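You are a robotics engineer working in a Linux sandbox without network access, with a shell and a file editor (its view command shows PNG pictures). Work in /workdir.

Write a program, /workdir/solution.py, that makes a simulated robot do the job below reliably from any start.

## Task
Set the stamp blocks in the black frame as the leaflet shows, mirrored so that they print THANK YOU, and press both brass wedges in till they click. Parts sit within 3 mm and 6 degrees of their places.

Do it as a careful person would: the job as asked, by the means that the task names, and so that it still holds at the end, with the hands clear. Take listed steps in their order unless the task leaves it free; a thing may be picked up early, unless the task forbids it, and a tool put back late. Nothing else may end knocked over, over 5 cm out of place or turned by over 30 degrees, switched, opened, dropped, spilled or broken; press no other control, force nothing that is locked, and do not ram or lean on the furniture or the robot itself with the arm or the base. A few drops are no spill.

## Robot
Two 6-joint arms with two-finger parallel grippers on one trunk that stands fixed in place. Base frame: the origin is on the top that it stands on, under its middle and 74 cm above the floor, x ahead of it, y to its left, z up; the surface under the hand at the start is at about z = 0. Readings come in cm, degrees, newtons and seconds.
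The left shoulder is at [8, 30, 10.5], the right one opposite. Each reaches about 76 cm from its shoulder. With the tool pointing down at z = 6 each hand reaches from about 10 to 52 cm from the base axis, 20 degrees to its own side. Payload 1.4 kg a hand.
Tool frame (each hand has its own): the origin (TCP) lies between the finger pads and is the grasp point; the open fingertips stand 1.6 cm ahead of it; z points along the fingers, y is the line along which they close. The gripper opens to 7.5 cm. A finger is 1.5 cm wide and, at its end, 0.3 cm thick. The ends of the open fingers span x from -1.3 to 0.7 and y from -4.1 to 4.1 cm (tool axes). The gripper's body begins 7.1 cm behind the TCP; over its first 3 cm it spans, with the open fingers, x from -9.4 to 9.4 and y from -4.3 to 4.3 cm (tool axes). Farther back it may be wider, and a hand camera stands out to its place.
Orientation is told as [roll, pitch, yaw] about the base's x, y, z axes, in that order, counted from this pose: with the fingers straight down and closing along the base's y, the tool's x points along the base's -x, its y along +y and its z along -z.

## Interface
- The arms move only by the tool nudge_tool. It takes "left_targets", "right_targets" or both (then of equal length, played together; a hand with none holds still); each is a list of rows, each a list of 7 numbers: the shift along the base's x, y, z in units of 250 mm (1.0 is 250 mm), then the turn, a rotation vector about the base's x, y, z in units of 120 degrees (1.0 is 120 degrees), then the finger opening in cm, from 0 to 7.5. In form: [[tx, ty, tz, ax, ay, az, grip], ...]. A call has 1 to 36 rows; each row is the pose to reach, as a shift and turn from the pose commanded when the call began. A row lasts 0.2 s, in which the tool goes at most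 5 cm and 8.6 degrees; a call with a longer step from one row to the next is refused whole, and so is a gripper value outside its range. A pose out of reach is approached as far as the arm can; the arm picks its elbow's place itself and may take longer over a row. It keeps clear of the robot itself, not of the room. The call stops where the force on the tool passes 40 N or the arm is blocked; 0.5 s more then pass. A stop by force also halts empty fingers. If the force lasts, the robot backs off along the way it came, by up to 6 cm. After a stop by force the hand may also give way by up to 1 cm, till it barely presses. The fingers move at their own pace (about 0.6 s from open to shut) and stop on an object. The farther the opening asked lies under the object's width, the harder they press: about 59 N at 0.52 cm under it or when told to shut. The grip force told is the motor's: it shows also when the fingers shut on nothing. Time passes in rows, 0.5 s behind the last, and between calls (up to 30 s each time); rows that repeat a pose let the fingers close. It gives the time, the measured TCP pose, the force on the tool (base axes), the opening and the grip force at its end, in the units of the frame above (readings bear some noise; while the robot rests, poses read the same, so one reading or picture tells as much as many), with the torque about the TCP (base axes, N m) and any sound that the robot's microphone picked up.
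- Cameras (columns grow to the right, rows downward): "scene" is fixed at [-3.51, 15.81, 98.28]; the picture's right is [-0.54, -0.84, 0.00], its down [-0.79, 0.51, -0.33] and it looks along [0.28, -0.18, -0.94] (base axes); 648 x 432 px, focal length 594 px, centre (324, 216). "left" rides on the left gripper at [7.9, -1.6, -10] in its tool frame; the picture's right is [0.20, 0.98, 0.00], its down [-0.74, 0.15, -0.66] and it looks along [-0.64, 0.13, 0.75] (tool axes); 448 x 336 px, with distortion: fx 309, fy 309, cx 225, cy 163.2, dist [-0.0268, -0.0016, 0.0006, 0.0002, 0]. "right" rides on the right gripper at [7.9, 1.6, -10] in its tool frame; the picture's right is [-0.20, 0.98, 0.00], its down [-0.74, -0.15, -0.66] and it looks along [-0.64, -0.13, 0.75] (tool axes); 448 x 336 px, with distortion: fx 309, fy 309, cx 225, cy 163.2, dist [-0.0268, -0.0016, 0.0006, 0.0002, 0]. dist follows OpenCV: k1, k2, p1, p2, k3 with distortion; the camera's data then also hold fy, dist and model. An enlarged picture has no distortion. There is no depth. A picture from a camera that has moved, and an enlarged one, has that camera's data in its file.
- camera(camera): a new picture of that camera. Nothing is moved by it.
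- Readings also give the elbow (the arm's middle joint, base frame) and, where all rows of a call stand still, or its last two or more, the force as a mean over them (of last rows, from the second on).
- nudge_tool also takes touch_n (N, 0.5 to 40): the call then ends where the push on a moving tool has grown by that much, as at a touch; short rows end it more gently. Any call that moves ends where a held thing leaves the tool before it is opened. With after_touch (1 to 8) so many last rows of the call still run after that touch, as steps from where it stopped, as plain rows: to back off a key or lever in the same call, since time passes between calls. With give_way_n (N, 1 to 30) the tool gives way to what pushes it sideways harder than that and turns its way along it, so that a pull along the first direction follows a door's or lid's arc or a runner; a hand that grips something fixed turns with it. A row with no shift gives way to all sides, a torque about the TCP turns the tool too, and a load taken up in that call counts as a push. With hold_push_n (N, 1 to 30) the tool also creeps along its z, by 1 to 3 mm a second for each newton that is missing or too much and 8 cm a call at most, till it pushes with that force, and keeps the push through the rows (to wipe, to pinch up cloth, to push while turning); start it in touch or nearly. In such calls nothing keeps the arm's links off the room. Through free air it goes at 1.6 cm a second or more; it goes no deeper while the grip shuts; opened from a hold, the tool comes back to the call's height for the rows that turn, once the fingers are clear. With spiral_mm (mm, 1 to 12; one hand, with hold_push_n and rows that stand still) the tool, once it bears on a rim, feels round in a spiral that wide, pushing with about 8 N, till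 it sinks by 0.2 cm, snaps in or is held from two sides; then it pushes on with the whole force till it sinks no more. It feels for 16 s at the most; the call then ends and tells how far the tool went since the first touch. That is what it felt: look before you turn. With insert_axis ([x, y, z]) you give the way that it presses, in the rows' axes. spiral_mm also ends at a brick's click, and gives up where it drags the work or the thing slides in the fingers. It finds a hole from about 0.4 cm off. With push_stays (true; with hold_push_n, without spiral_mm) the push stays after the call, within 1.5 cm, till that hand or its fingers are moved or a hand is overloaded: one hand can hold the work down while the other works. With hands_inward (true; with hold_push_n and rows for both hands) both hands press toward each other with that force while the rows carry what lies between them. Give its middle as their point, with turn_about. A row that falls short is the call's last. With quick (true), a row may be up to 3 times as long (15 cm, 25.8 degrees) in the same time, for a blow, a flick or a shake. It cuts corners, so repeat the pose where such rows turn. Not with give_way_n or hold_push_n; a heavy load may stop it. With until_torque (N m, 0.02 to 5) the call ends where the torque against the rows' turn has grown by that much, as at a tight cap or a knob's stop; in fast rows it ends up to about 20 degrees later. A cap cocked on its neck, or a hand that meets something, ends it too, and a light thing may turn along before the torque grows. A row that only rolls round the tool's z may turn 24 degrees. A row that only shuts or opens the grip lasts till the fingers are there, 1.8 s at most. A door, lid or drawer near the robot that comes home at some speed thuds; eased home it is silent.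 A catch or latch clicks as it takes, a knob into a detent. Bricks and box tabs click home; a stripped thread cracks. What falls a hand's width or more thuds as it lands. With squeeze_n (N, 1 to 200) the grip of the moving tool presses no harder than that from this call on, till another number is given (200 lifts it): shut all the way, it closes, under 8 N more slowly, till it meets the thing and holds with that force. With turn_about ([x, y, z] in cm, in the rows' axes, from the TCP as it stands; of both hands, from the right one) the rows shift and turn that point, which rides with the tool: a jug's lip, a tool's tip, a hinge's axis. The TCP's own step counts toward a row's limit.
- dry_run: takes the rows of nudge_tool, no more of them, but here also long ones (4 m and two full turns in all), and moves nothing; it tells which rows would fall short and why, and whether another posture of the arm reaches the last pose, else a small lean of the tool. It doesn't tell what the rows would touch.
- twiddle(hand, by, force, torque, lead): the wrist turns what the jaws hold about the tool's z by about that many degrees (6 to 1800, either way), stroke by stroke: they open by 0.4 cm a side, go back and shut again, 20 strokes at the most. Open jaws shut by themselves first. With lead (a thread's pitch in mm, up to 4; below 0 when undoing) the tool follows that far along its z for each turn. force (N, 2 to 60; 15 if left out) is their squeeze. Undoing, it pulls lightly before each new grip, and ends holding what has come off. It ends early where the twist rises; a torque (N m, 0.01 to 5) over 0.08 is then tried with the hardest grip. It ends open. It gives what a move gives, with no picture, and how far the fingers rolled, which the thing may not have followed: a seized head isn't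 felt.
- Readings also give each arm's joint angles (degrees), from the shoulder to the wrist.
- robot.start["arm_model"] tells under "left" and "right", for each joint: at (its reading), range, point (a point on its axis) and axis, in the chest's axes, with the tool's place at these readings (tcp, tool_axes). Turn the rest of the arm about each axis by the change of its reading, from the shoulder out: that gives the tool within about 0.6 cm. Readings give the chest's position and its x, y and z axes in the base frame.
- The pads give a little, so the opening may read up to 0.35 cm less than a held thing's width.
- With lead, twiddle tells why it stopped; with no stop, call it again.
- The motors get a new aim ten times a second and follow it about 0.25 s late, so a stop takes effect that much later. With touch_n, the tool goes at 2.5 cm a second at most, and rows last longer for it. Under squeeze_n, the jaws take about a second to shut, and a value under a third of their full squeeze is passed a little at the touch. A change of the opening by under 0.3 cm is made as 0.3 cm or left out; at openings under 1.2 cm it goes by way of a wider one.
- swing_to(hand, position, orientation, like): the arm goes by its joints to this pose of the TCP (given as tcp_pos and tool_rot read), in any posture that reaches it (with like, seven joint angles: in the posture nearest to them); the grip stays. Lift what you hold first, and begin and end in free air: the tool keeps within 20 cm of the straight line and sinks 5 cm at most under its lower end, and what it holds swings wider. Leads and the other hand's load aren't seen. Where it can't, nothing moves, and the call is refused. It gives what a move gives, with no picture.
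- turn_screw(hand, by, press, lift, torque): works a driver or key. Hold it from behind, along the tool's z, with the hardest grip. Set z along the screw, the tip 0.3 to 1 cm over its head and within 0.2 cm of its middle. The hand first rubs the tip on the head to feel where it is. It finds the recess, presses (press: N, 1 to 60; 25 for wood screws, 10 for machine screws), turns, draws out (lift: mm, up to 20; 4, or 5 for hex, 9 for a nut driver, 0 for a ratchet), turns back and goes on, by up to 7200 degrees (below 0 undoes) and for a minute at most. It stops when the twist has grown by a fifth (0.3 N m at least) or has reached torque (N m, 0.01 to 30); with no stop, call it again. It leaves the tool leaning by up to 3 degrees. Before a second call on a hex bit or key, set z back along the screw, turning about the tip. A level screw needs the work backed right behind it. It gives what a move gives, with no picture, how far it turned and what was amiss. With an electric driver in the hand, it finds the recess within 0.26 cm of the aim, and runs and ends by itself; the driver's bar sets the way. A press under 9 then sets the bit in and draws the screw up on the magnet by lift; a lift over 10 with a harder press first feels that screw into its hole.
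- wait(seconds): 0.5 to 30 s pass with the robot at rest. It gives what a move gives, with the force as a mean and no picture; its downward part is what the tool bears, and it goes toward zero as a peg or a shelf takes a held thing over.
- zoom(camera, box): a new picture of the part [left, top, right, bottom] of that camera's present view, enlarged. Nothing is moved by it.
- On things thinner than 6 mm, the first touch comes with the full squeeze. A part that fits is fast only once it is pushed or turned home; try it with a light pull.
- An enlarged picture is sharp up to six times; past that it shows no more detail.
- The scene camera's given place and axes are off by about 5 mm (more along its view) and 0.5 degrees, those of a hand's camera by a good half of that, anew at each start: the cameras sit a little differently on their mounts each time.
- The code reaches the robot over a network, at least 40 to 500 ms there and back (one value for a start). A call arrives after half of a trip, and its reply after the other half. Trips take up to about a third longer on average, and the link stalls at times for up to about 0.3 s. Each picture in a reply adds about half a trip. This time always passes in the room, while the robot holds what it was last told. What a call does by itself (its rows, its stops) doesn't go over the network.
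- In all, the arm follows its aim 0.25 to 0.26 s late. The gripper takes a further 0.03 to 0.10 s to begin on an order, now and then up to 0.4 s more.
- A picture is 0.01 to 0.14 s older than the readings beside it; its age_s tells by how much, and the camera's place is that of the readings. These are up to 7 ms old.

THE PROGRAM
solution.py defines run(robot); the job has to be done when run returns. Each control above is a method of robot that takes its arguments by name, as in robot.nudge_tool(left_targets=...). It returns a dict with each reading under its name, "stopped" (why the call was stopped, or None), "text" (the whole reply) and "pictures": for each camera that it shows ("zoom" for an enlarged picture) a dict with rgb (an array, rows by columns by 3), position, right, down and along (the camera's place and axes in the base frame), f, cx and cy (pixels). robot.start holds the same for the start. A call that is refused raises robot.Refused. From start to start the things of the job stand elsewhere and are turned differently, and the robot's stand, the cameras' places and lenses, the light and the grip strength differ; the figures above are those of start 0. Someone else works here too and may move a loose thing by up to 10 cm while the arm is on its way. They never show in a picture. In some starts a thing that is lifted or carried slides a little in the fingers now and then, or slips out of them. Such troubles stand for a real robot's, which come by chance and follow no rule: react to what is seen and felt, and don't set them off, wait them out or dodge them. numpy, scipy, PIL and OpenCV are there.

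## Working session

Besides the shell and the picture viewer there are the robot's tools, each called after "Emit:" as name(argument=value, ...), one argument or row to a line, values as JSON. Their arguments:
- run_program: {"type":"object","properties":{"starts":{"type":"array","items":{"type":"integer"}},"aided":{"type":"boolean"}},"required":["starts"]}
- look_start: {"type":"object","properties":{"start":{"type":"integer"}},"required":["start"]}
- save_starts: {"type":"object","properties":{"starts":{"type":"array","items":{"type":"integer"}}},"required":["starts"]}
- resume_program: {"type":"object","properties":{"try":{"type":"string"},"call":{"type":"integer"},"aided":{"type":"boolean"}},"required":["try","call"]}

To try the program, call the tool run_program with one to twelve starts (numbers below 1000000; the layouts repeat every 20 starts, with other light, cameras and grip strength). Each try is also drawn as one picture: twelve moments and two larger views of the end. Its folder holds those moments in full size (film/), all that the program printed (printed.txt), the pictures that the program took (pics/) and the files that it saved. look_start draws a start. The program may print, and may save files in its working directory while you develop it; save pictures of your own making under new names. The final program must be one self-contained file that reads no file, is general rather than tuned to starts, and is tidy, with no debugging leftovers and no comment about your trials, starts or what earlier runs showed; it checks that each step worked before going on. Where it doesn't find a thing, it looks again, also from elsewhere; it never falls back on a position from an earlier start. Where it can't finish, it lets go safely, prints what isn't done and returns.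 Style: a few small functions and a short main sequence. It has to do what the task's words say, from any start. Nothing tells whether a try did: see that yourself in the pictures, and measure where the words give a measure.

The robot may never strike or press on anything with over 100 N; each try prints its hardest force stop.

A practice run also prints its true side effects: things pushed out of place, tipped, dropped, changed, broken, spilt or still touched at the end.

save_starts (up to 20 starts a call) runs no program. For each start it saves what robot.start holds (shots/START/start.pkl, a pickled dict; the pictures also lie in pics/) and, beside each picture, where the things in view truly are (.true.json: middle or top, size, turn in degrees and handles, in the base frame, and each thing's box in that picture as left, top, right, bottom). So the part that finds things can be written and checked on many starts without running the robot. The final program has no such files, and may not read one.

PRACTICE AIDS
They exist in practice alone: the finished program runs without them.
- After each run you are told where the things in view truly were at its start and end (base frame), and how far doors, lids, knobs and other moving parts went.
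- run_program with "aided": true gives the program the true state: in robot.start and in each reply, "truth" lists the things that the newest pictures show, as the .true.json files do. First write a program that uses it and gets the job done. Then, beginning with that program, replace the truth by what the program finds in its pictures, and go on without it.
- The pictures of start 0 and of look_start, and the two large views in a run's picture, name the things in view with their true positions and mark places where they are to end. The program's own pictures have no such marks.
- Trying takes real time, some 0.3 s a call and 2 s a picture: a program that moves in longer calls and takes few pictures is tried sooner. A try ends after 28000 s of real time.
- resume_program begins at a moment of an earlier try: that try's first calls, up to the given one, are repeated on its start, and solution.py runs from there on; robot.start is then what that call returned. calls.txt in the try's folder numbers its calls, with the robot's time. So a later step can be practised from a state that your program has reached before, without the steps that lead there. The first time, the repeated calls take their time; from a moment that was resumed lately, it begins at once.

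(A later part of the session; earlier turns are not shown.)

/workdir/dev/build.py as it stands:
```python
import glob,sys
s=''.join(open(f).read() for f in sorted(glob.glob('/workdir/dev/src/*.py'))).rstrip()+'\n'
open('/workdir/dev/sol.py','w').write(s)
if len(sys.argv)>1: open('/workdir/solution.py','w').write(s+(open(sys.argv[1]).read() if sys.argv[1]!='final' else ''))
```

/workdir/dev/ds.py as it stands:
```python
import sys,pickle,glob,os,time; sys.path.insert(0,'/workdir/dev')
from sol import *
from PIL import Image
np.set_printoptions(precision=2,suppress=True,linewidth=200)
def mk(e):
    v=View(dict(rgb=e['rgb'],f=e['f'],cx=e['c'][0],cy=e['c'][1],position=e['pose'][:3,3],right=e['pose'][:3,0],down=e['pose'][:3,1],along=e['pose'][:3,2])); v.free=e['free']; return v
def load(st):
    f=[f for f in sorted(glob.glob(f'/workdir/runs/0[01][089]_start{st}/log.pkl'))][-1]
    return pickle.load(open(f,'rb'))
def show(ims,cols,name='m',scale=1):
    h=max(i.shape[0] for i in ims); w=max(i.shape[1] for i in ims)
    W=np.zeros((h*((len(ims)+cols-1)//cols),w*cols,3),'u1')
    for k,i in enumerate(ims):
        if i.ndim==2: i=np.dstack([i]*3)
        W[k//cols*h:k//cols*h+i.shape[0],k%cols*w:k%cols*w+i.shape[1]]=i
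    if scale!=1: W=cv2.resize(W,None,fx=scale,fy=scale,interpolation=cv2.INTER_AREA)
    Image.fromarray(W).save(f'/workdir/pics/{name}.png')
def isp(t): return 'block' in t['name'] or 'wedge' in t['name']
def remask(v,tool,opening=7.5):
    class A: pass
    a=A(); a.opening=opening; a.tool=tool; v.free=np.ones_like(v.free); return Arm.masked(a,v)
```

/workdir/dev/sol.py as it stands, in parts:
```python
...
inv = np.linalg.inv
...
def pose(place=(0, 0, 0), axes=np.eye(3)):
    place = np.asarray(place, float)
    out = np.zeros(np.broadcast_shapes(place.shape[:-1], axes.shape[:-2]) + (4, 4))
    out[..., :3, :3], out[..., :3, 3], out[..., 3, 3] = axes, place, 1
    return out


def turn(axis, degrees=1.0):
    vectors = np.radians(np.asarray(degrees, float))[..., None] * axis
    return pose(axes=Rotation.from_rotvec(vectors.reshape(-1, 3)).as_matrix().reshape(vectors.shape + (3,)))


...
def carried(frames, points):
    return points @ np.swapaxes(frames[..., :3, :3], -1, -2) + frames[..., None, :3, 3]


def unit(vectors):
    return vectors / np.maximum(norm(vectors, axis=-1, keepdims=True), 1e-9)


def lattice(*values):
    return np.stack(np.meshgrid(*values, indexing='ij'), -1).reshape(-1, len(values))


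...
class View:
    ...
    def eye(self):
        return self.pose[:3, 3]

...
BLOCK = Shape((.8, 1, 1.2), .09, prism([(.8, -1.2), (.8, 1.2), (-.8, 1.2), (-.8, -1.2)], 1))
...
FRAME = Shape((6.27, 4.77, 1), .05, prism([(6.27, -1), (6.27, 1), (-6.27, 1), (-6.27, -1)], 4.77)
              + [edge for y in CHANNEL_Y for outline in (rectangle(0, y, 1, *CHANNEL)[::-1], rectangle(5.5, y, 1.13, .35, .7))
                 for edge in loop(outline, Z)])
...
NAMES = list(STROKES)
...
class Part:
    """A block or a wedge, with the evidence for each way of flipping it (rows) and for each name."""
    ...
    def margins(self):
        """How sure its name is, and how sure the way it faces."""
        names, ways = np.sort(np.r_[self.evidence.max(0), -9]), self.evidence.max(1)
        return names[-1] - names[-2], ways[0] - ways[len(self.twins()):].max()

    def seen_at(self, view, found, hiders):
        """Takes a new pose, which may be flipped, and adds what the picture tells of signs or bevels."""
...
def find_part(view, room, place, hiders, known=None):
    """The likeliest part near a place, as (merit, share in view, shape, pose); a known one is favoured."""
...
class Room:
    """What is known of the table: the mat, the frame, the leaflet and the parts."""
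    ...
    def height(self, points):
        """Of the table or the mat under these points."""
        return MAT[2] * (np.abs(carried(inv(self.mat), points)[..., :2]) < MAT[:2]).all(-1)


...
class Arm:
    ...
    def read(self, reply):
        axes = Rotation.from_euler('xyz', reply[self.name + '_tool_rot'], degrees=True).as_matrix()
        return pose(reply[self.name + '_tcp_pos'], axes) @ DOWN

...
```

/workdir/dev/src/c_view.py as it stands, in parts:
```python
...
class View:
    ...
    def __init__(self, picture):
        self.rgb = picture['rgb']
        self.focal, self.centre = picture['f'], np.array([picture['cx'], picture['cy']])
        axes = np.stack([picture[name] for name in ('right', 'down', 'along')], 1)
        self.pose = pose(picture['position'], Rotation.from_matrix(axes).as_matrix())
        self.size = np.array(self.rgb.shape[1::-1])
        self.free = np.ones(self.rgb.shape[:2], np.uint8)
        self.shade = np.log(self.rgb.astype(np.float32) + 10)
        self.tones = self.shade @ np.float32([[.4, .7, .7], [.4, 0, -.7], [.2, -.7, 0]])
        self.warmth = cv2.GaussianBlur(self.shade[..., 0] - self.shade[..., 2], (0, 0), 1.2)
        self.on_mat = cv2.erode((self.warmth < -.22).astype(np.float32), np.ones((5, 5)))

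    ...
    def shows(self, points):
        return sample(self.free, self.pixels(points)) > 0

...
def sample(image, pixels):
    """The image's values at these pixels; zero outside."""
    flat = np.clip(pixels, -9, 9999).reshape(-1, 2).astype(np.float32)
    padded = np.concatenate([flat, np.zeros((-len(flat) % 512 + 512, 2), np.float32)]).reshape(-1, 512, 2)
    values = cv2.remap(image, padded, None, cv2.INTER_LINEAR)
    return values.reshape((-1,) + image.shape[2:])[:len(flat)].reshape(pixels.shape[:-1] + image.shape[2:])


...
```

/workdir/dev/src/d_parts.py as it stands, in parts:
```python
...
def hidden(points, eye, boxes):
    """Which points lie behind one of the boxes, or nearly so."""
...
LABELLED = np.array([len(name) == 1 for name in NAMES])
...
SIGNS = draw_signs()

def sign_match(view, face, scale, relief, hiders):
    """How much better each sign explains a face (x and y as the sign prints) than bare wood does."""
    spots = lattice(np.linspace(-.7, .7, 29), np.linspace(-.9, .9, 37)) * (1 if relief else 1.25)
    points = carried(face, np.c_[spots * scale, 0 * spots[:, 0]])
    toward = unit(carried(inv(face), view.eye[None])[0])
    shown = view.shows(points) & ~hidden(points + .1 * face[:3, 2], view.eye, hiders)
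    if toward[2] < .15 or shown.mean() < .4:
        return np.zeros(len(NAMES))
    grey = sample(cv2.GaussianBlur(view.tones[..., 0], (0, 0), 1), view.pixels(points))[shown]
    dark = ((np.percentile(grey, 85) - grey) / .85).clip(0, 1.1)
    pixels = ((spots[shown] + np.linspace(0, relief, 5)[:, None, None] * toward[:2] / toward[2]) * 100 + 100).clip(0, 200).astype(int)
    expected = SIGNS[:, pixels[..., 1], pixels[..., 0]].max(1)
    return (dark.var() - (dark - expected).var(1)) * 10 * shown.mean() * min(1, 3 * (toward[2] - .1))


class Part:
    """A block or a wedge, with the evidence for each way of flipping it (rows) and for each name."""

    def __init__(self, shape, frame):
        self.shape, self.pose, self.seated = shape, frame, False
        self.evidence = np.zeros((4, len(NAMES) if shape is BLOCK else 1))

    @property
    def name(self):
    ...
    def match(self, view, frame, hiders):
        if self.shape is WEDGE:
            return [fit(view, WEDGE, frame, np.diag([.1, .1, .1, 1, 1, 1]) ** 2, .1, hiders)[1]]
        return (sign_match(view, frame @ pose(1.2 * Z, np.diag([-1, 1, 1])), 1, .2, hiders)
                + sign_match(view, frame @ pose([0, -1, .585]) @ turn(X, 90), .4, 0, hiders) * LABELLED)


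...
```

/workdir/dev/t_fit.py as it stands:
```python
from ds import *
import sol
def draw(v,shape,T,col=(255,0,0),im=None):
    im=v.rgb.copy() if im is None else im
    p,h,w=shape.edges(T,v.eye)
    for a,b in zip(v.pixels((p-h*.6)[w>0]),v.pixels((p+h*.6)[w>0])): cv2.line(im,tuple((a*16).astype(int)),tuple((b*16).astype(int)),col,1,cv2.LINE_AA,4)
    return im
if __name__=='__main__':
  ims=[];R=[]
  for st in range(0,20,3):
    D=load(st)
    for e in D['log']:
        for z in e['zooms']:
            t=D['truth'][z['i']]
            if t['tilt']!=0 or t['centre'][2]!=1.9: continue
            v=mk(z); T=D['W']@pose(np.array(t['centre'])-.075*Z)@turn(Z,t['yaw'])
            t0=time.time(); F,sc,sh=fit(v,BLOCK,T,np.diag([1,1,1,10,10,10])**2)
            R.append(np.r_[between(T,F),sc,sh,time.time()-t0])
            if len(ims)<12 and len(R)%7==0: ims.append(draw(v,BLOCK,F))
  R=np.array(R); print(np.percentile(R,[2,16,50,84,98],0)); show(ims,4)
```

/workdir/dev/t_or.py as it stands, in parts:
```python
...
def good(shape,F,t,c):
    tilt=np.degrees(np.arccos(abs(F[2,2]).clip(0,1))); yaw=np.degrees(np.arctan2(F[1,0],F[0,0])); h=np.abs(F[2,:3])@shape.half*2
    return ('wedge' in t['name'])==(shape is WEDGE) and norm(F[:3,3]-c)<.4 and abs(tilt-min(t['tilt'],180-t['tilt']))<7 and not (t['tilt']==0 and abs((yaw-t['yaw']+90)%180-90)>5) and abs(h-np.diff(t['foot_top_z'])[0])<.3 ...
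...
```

View /workdir/pics/m.png

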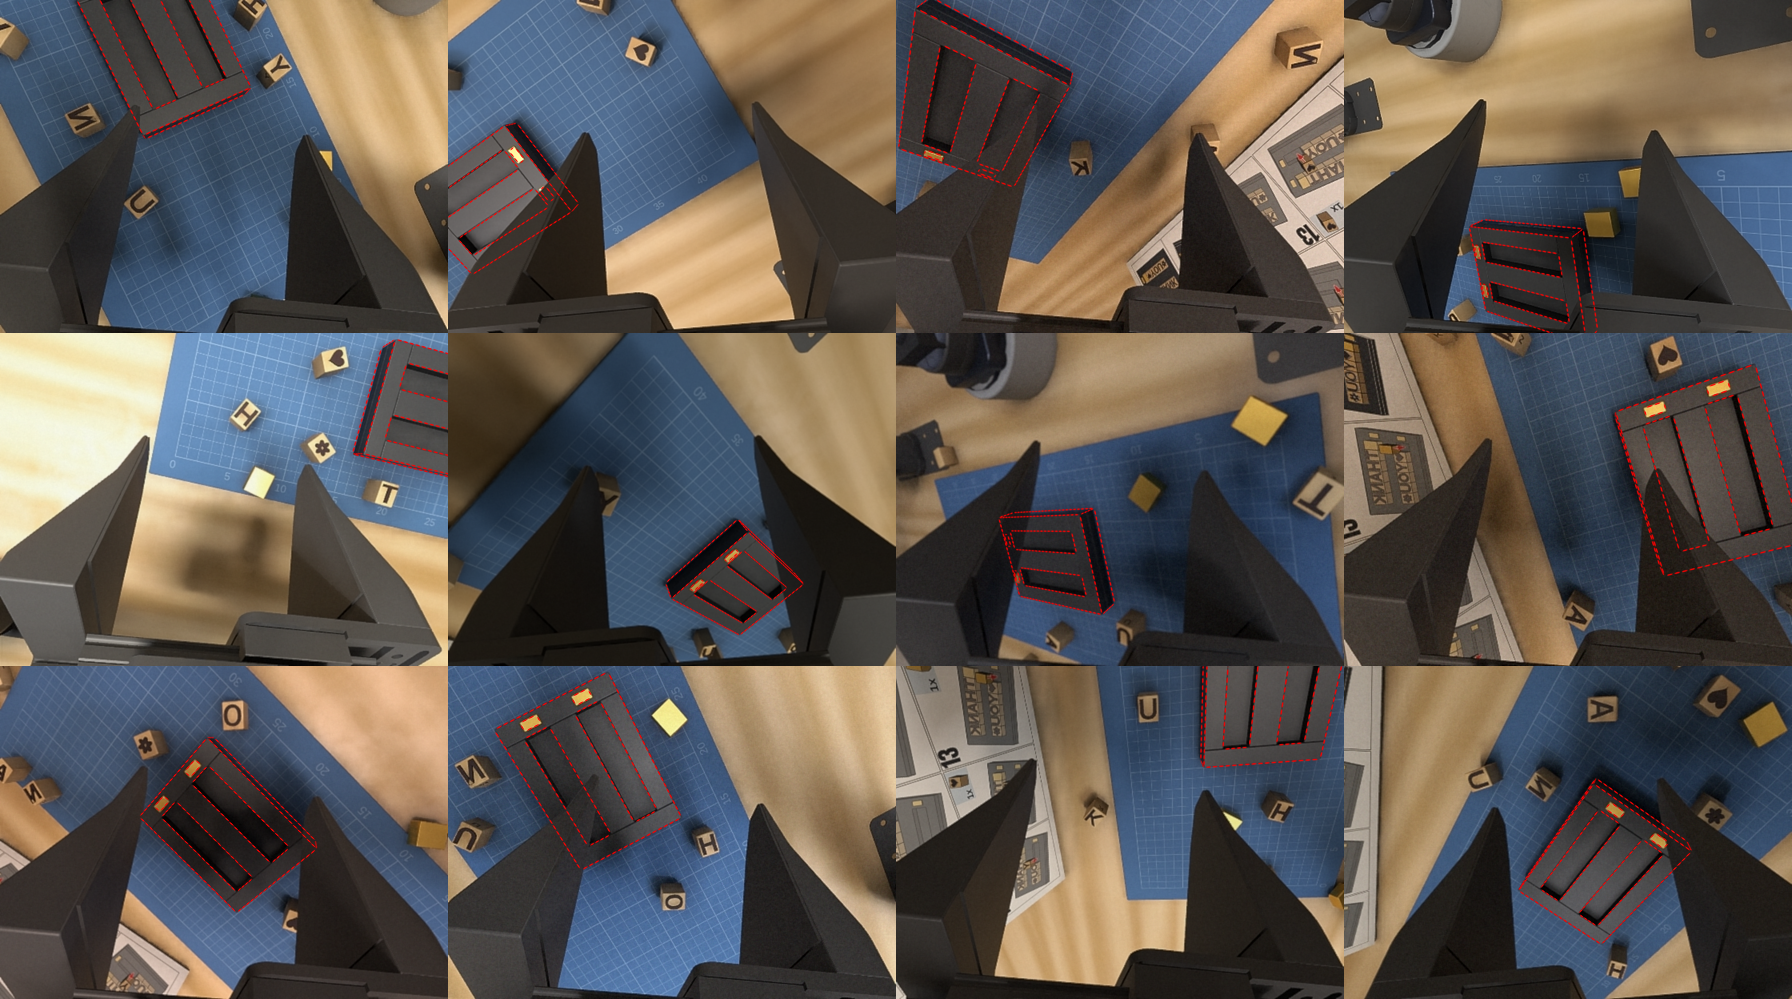

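```bash
cd /workdir
cat > dev/t_mar.py <<'E'
from ds import *
from multiprocessing import Pool
from t_or import good
cv2.setNumThreads(1)
def one(st):
    D=load(st); room=Room(D['mat']); rng=np.random.default_rng(st); P={}; out=[]
    for ei,e in enumerate(D['log']):
        for zi,z in enumerate(e['zooms']):
            t=D['truth'][z['i']]; v=remask(mk(z),e['tool'])
            c=carried(D['W'],np.array([t['centre']]))[0]
            p=np.r_[c[:2]+rng.uniform(-.4,.4,2),0]; p[2]=room.height(p[None])[0]+1
            part=P.get(z['i'])
            m,sh,shape,F=find_part(v,room,p,[],part)
            if m<.55 or sh<.7: out.append(dict(st=st,i=z['i'],rej=True,m=m,sh=sh)); continue
            if part is None or part.shape is not shape: part=P[z['i']]=Part(shape,F); part.n=0
            part.seen_at(v,F,[]); part.n+=1
            out.append(dict(st=st,i=z['i'],e=(ei,zi),rej=False,m=m,sh=sh,n=part.n,name=part.name,mar=part.margins(),pose=inv(D['W'])@part.pose,t=t,ok=good(shape,F,t,c),ev=part.evidence.copy(),toward=unit(carried(inv(part.pose),v.eye[None])[0])))
    return out
if __name__=='__main__':
    R=sum(Pool(2).map(one,range(20)),[]); pickle.dump(R,open('mar.pkl','wb'))
E
cd dev && time OMP_NUM_THREADS=1 OPENBLAS_NUM_THREADS=1 python3 t_mar.py; cat > t_mar2.py <<'E'
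from ds import *
R=pickle.load(open('mar.pkl','rb'))
print(len(R),'rej',sum(r['rej'] for r in R),'rej by merit',sum(r['rej'] and r['sh']>=.7 for r in R))
R=[r for r in R if not r['rej']]
last={}
for r in R: last[r['st'],r['i']]=r
for st in range(20):
    L=[r for k,r in last.items() if k[0]==st]
    names=[r['name'] for r in L]
    odd=[(r['name'],r['n'],round(r['mar'][0],2),round(r['mar'][1],2),r['t']['tilt']) for r in L if r['name']!='wedge' and (min(r['mar'])<.15 or names.count(r['name'])>1)]
    print(st,'missing',[n for n in NAMES if n not in names],names.count('wedge'),[tuple(map(lambda x: x if isinstance(x,str) else float(x),o)) for o in odd])
B=[r for r in R if r['name']!='wedge' and r['t']['tilt']==0]
def yawok(r):
    y=np.degrees(np.arctan2(r['pose'][1,0],r['pose'][0,0])); d=abs((y-r['t']['yaw']+180)%360-180)
    return r['pose'][2,2]>.9 and (d<10 or (r['name']=='flower' and d>170))
print('standing',len(B),'wrong flip margins',np.sort([r['mar'][1] for r in B if not yawok(r)]))
print('right flip margins',np.percentile([r['mar'][1] for r in B if yawok(r)],[2,5,10,20,50]))
B=[r for r in R if r['name']!='wedge']
print('name changed',np.sort([r['mar'][0] for r in B if r['name']!=last[r['st'],r['i']]['name']]))
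for n in NAMES: print(n,np.percentile([r['mar'][0] for r in B if r['name']==n and r['n']==1],[10,50]),np.percentile([r['mar'][1] for r in B if r['name']==n and r['n']==1],[10,50]))
W=[r for r in R if r['name']=='wedge']
def wok(r):
    up=r['pose'][2,0]>.5; tl=np.degrees(np.arccos(r['pose'][2,2]))
    return r['ok'] and up and abs(tl-r['t']['tilt'])<8
print('wedges',len(W),'wrong',np.sort([r['mar'][1] for r in W if not wok(r)]))
print('right',np.percentile([r['mar'][1] for r in W if wok(r)],[5,10,20,35,50,80]))
E
python3 t_mar2.py
```

```text
609 rej 80 rej by merit 3
0 missing ['heart'] 2 [('N', 3.0, 3.06, 0.13, 0.0), ('K', 2.0, 3.72, 3.72, 0.0), ('K', 3.0, 0.0, 0.0, 90.0)]
1 missing [] 2 []
2 missing ['H', 'O', 'heart'] 2 [('K', 3.0, 5.21, 5.75, 0.0), ('K', 2.0, 0.0, 0.0, 90.0)]
3 missing ['Y'] 2 [('H', 1.0, 0.89, 0.01, 0.0)]
4 missing ['N'] 2 [('K', 1.0, 0.0, 0.0, 90.0)]
5 missing [] 2 [('N', 1.0, 0.97, 0.05, 0.0)]
6 missing ['flower'] 2 [('N', 1.0, 1.04, 0.05, 0.0), ('K', 3.0, 7.24, 7.24, 0.0), ('K', 2.0, 0.0, 0.0, 90.0)]
7 missing [] 2 []
8 missing [] 1 []
9 missing ['A', 'heart'] 2 [('K', 2.0, 4.45, 4.64, 0.0), ('K', 1.0, 0.0, 0.0, 90.0)]
10 missing ['Y', 'flower'] 2 [('K', 3.0, 4.77, 4.77, 0.0), ('H', 3.0, 2.18, 0.11, 0.0), ('K', 3.0, 0.0, 0.0, 90.0), ('K', 2.0, 0.0, 0.0, 90.0)]
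11 missing ['O'] 2 [('T', 2.0, 0.03, 0.03, 90.0), ('U', 3.0, 0.01, 0.98, 90.0), ('U', 2.0, 3.27, 4.09, 0.0)]
12 missing ['N', 'H'] 2 [('K', 2.0, 0.0, 0.0, 90.0), ('K', 2.0, 0.0, 0.0, 90.0), ('K', 3.0, 5.92, 5.92, 0.0)]
13 missing ['N'] 2 [('K', 3.0, 4.25, 4.38, 0.0), ('K', 2.0, 0.0, 0.0, 90.0)]
14 missing ['O'] 2 []
15 missing ['A', 'Y'] 2 [('K', 3.0, 4.58, 4.85, 0.0), ('K', 1.0, 0.0, 0.0, 90.0)]
16 missing [] 1 [('K', 1.0, 0.0, 0.0, 90.0), ('K', 3.0, 4.4, 4.4, 0.0), ('Y', 2.0, 0.12, 0.12, 90.0)]
17 missing ['H'] 2 []
18 missing [] 2 [('N', 2.0, 2.17, 0.03, 0.0)]
19 missing ['Y'] 2 [('H', 3.0, 2.85, 0.0, 0.0)]
standing 390 wrong flip margins [0.   0.01 0.01 0.02 0.02 0.03 0.04 0.05 0.05 0.06 0.09 0.11 0.13 0.14 0.17 0.19 0.2  0.21 0.21 0.27 0.27 0.3  0.32 0.32 0.34 0.35 0.36 0.37 0.39 0.4  0.57 0.67]
right flip margins [0.11 0.39 0.7  1.11 2.1 ]
name changed [0.   0.   0.13 0.22]
K [0.   1.21] [0.   1.53]
N [0.83 1.07] [0.04 0.4 ]
A [0.89 1.38] [0.89 1.38]
H [0.78 0.96] [0.09 0.17]
T [0.75 1.1 ] [0.97 1.83]
U [0.99 1.35] [0.99 1.44]
O [0.39 0.97] [0.02 0.44]
Y [0.4  0.94] [0.44 0.94]
flower [0.83 1.  ] [2.14 2.34]
heart [0.78 1.01] [0.81 1.04]
wedges 91 wrong [0.01 0.02 0.03 0.07 0.08 0.11 0.11 0.13 0.15 0.33 0.36]
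right [0.09 0.17 0.24 0.35 0.45 0.82]
real	1m3.994s
user	1m56.337s
sys	0m0.286s
```

```bash
cd /workdir/dev && cat > t_mar3.py <<'E'
from ds import *
from t_fit import draw
R=[r for r in pickle.load(open('mar.pkl','rb')) if not r['rej']]
B=[r for r in R if r['name']!='wedge' and r['t']['tilt']==0]
def yawok(r):
    y=np.degrees(np.arctan2(r['pose'][1,0],r['pose'][0,0])); d=abs((y-r['t']['yaw']+180)%360-180)
    return r['pose'][2,2]>.9 and (d<10 or (r['name']=='flower' and d>170))
ims=[]
for r in sorted([r for r in B if not yawok(r) and r['mar'][1]>.15],key=lambda r:-r['mar'][1]):
    D=load(r['st']); z=D['log'][r['e'][0]]['zooms'][r['e'][1]]; v=mk(z)
    print(r['st'],r['name'],r['n'],np.array(r['mar']),r['toward'],r['ok'],round(np.degrees(np.arctan2(r['pose'][1,0],r['pose'][0,0]))),r['t']['yaw'],r['pose'][2,2].round(2))
    ims.append(draw(v,BLOCK,D['W']@r['pose'])[30:-30,80:-80])
show(ims[:18],6)
E
python3 t_mar3.py
```

```text
17 O 2 [1.92 0.67] [-0.2   0.22  0.96] True 97 -83.0 1.0
3 O 1 [0.94 0.57] [0.57 0.29 0.77] True -170 10.0 1.0
17 O 1 [0.98 0.4 ] [-0.58  0.28  0.77] True 96 -83.0 1.0
5 O 2 [1.43 0.39] [-0.28  0.19  0.94] True -50 130.0 1.0
17 O 3 [2.75 0.37] [0.05 0.44 0.9 ] True 97 -83.0 1.0
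8 N 1 [0.71 0.36] [-0.68  0.21  0.7 ] True -17 163.0 1.0
5 O 3 [2.27 0.35] [-0.06  0.09  0.99] True -50 130.0 1.0
16 N 1 [1.   0.34] [0.46 0.32 0.83] False 148 -32.0 1.0
15 O 1 [0.87 0.32] [0.69 0.27 0.67] True -146 33.0 1.0
13 O 1 [0.95 0.32] [0.29 0.22 0.93] True 170 -10.0 1.0
9 N 1 [1.07 0.3 ] [-0.38  0.2   0.9 ] True 2 -179.0 1.0
13 O 2 [1.52 0.27] [0.06 0.16 0.98] True 170 -10.0 1.0
14 H 1 [0.79 0.27] [0.54 0.3  0.78] True 85 -95.0 1.0
10 H 2 [1.59 0.21] [-0.46  0.3   0.83] True 161 -19.0 1.0
13 O 3 [2.41 0.21] [ 0.42 -0.01  0.91] True 170 -10.0 1.0
5 O 1 [0.37 0.2 ] [-0.26  0.2   0.94] True -51 130.0 1.0
14 H 2 [1.38 0.19] [0.78 0.14 0.61] False 85 -95.0 1.0
1 H 1 [0.83 0.17] [0.38 0.21 0.9 ] True 127 -53.0 1.0
```

View /workdir/pics/m.png

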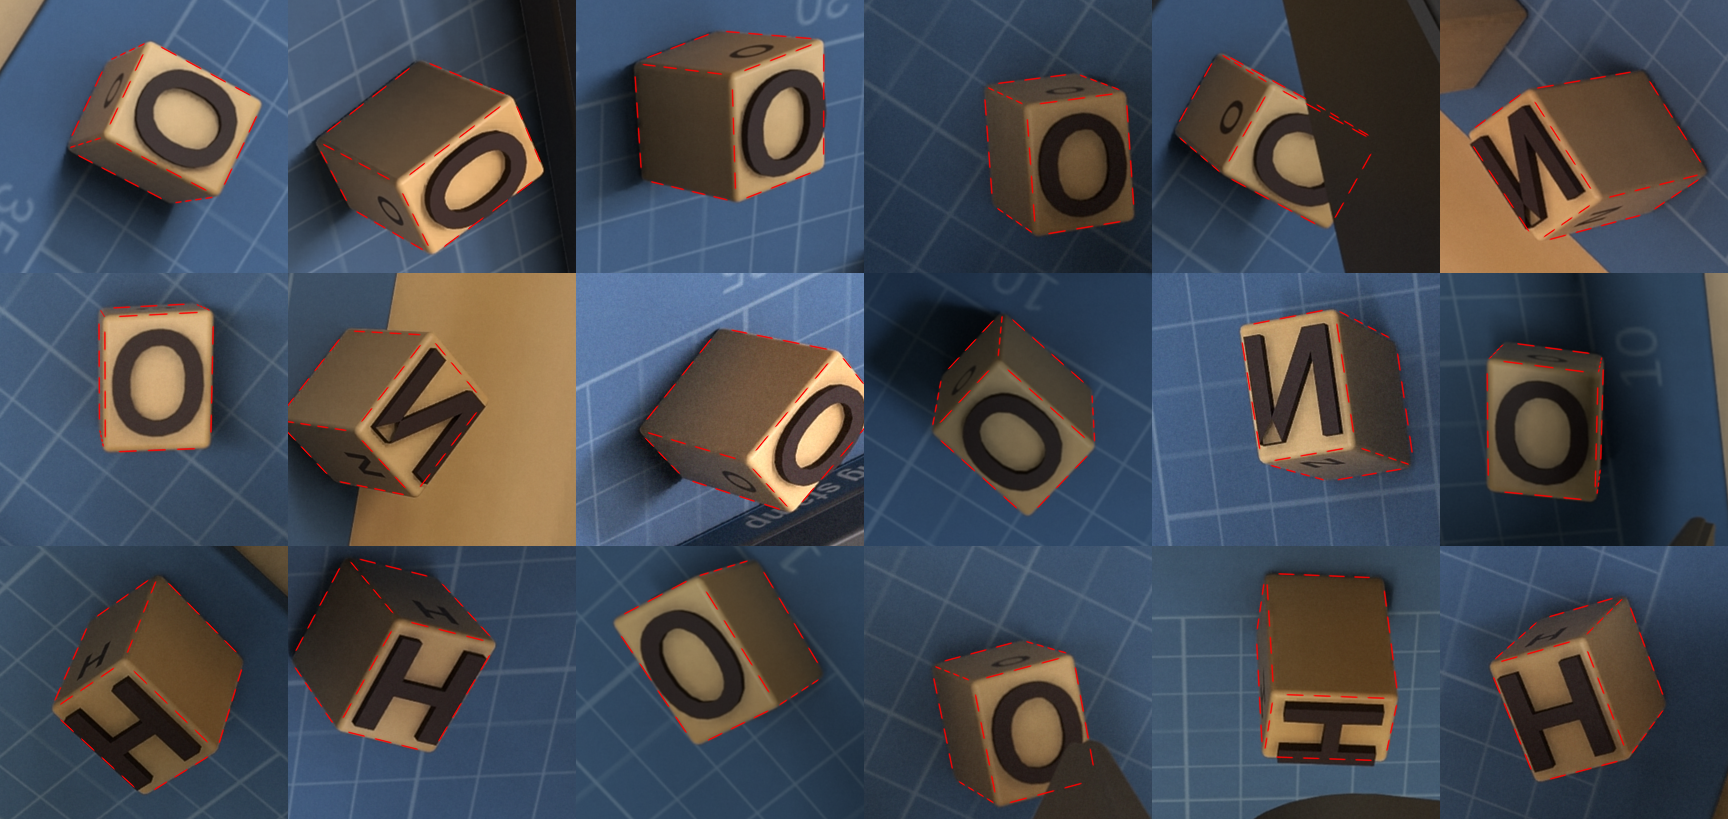

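```bash
cd /workdir && python3 - <<'E'
p='/workdir/dev/src/d_parts.py'; s=open(p).read()
a=s.index('def sign_match'); b=s.index('class Part:')
s=s[:a]+'''def sign_match(view, face, raised, hiders):
    """How much better each sign explains a face (x and y as the sign prints) than bare wood does.

    It is either the raised sign on a block's top or the small flat one on its side.
    """
    scale, relief, contrast, play = (1, .2, .85, .05) if raised else (.4, 0, .6, .3)
    spots = lattice(np.linspace(-.7, .7, 29), np.linspace(-.9, .9, 37)) * (1 if raised else 1.2)
    points = carried(face, np.c_[spots * scale, 0 * spots[:, 0]])
    toward = unit(carried(inv(face), view.eye[None])[0])
    shown = view.shows(points) & ~hidden(points + .1 * face[:3, 2], view.eye, hiders)
    if toward[2] < .18 or shown.mean() < .4:
        return np.zeros(len(NAMES))
    shifts = lattice((-.06, 0, .06), np.arange(-play, .13, .06), [0]) @ face[:3, :3].T
    grey = sample(view.grey, view.pixels(points[shown] + shifts[:, None]))
    dark = ((np.percentile(grey, 80, axis=1, keepdims=True) - grey) / contrast).clip(0, 1.1)
    pixels = ((spots[shown] + np.linspace(0, relief, 5)[:, None, None] * toward[:2] / toward[2]) * 100 + 100).clip(0, 200).astype(int)
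    expected = SIGNS[:, pixels[..., 1], pixels[..., 0]].max(1)
    expected -= expected.mean(1, keepdims=True)
    gains = (2 * dark @ expected.T / shown.sum() - expected.var(1)).max(0)
    return gains * 10 * shown.mean() * min(1, 3 * (toward[2] - .15))


'''+s[b:]
s=s.replace('''sign_match(view, frame @ pose(1.2 * Z, np.diag([-1, 1, 1])), 1, .2, hiders)''','''sign_match(view, frame @ pose(1.2 * Z, np.diag([-1, 1, 1])), True, hiders)''')
s=s.replace('''@ turn(X, 90), .4, 0, hiders) * LABELLED''','''@ turn(X, 90), False, hiders) * LABELLED''')
open(p,'w').write(s)
p='/workdir/dev/src/c_view.py'; s=open(p).read()
s=s.replace('''        self.warmth = cv2''','''        self.grey = cv2.GaussianBlur(self.tones[..., 0], (0, 0), 1)
        self.warmth = cv2''')
open(p,'w').write(s)
E
python3 dev/build.py; cd dev && time OMP_NUM_THREADS=1 OPENBLAS_NUM_THREADS=1 python3 t_mar.py; python3 t_mar2.py | tail -22; python3 t_mar3.py
```

```text
13 missing ['N'] 2 [('O', 3.0, 2.27, 0.0, 0.0), ('K', 3.0, 4.15, 4.71, 0.0), ('K', 2.0, 0.0, 0.0, 90.0)]
14 missing ['O'] 2 []
15 missing ['A', 'Y'] 2 [('K', 3.0, 4.34, 4.98, 0.0), ('K', 1.0, 0.0, 0.0, 90.0)]
16 missing [] 1 [('K', 1.0, 0.0, 0.0, 90.0), ('K', 3.0, 5.52, 5.52, 0.0)]
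17 missing ['H'] 2 []
18 missing [] 2 [('N', 2.0, 2.11, 0.01, 0.0)]
19 missing ['Y'] 2 []
standing 390 wrong flip margins [0.   0.   0.01 0.01 0.04 0.06 0.09 0.11]
right flip margins [0.03 0.08 0.36 0.92 2.12]
name changed [0. 0.]
K [0.  1.6] [0.   1.71]
N [0.96 1.12] [0.02 0.19]
A [1.08 1.35] [1.08 1.35]
H [0.9 1. ] [0.04 0.31]
T [0.72 1.04] [1.39 1.87]
U [1.05 1.39] [1.09 1.75]
O [0.47 1.01] [0.02 0.14]
Y [0.82 0.97] [0.86 1.18]
flower [0.8  0.92] [2.23 2.4 ]
heart [0.59 0.77] [0.62 0.81]
wedges 91 wrong [0.01 0.02 0.03 0.07 0.08 0.11 0.11 0.13 0.15 0.33 0.36]
right [0.09 0.17 0.24 0.35 0.45 0.82]
real	1m25.730s
user	2m28.351s
sys	0m0.255s
Traceback (most recent call last):
  File "/workdir/dev/t_mar3.py", line 13, in <module>
    show(ims[:18],6)
    ~~~~^^^^^^^^^^^^
  File "/workdir/dev/ds.py", line 11, in show
    h=max(i.shape[0] for i in ims); w=max(i.shape[1] for i in ims)
ValueError: max() iterable argument is empty
```

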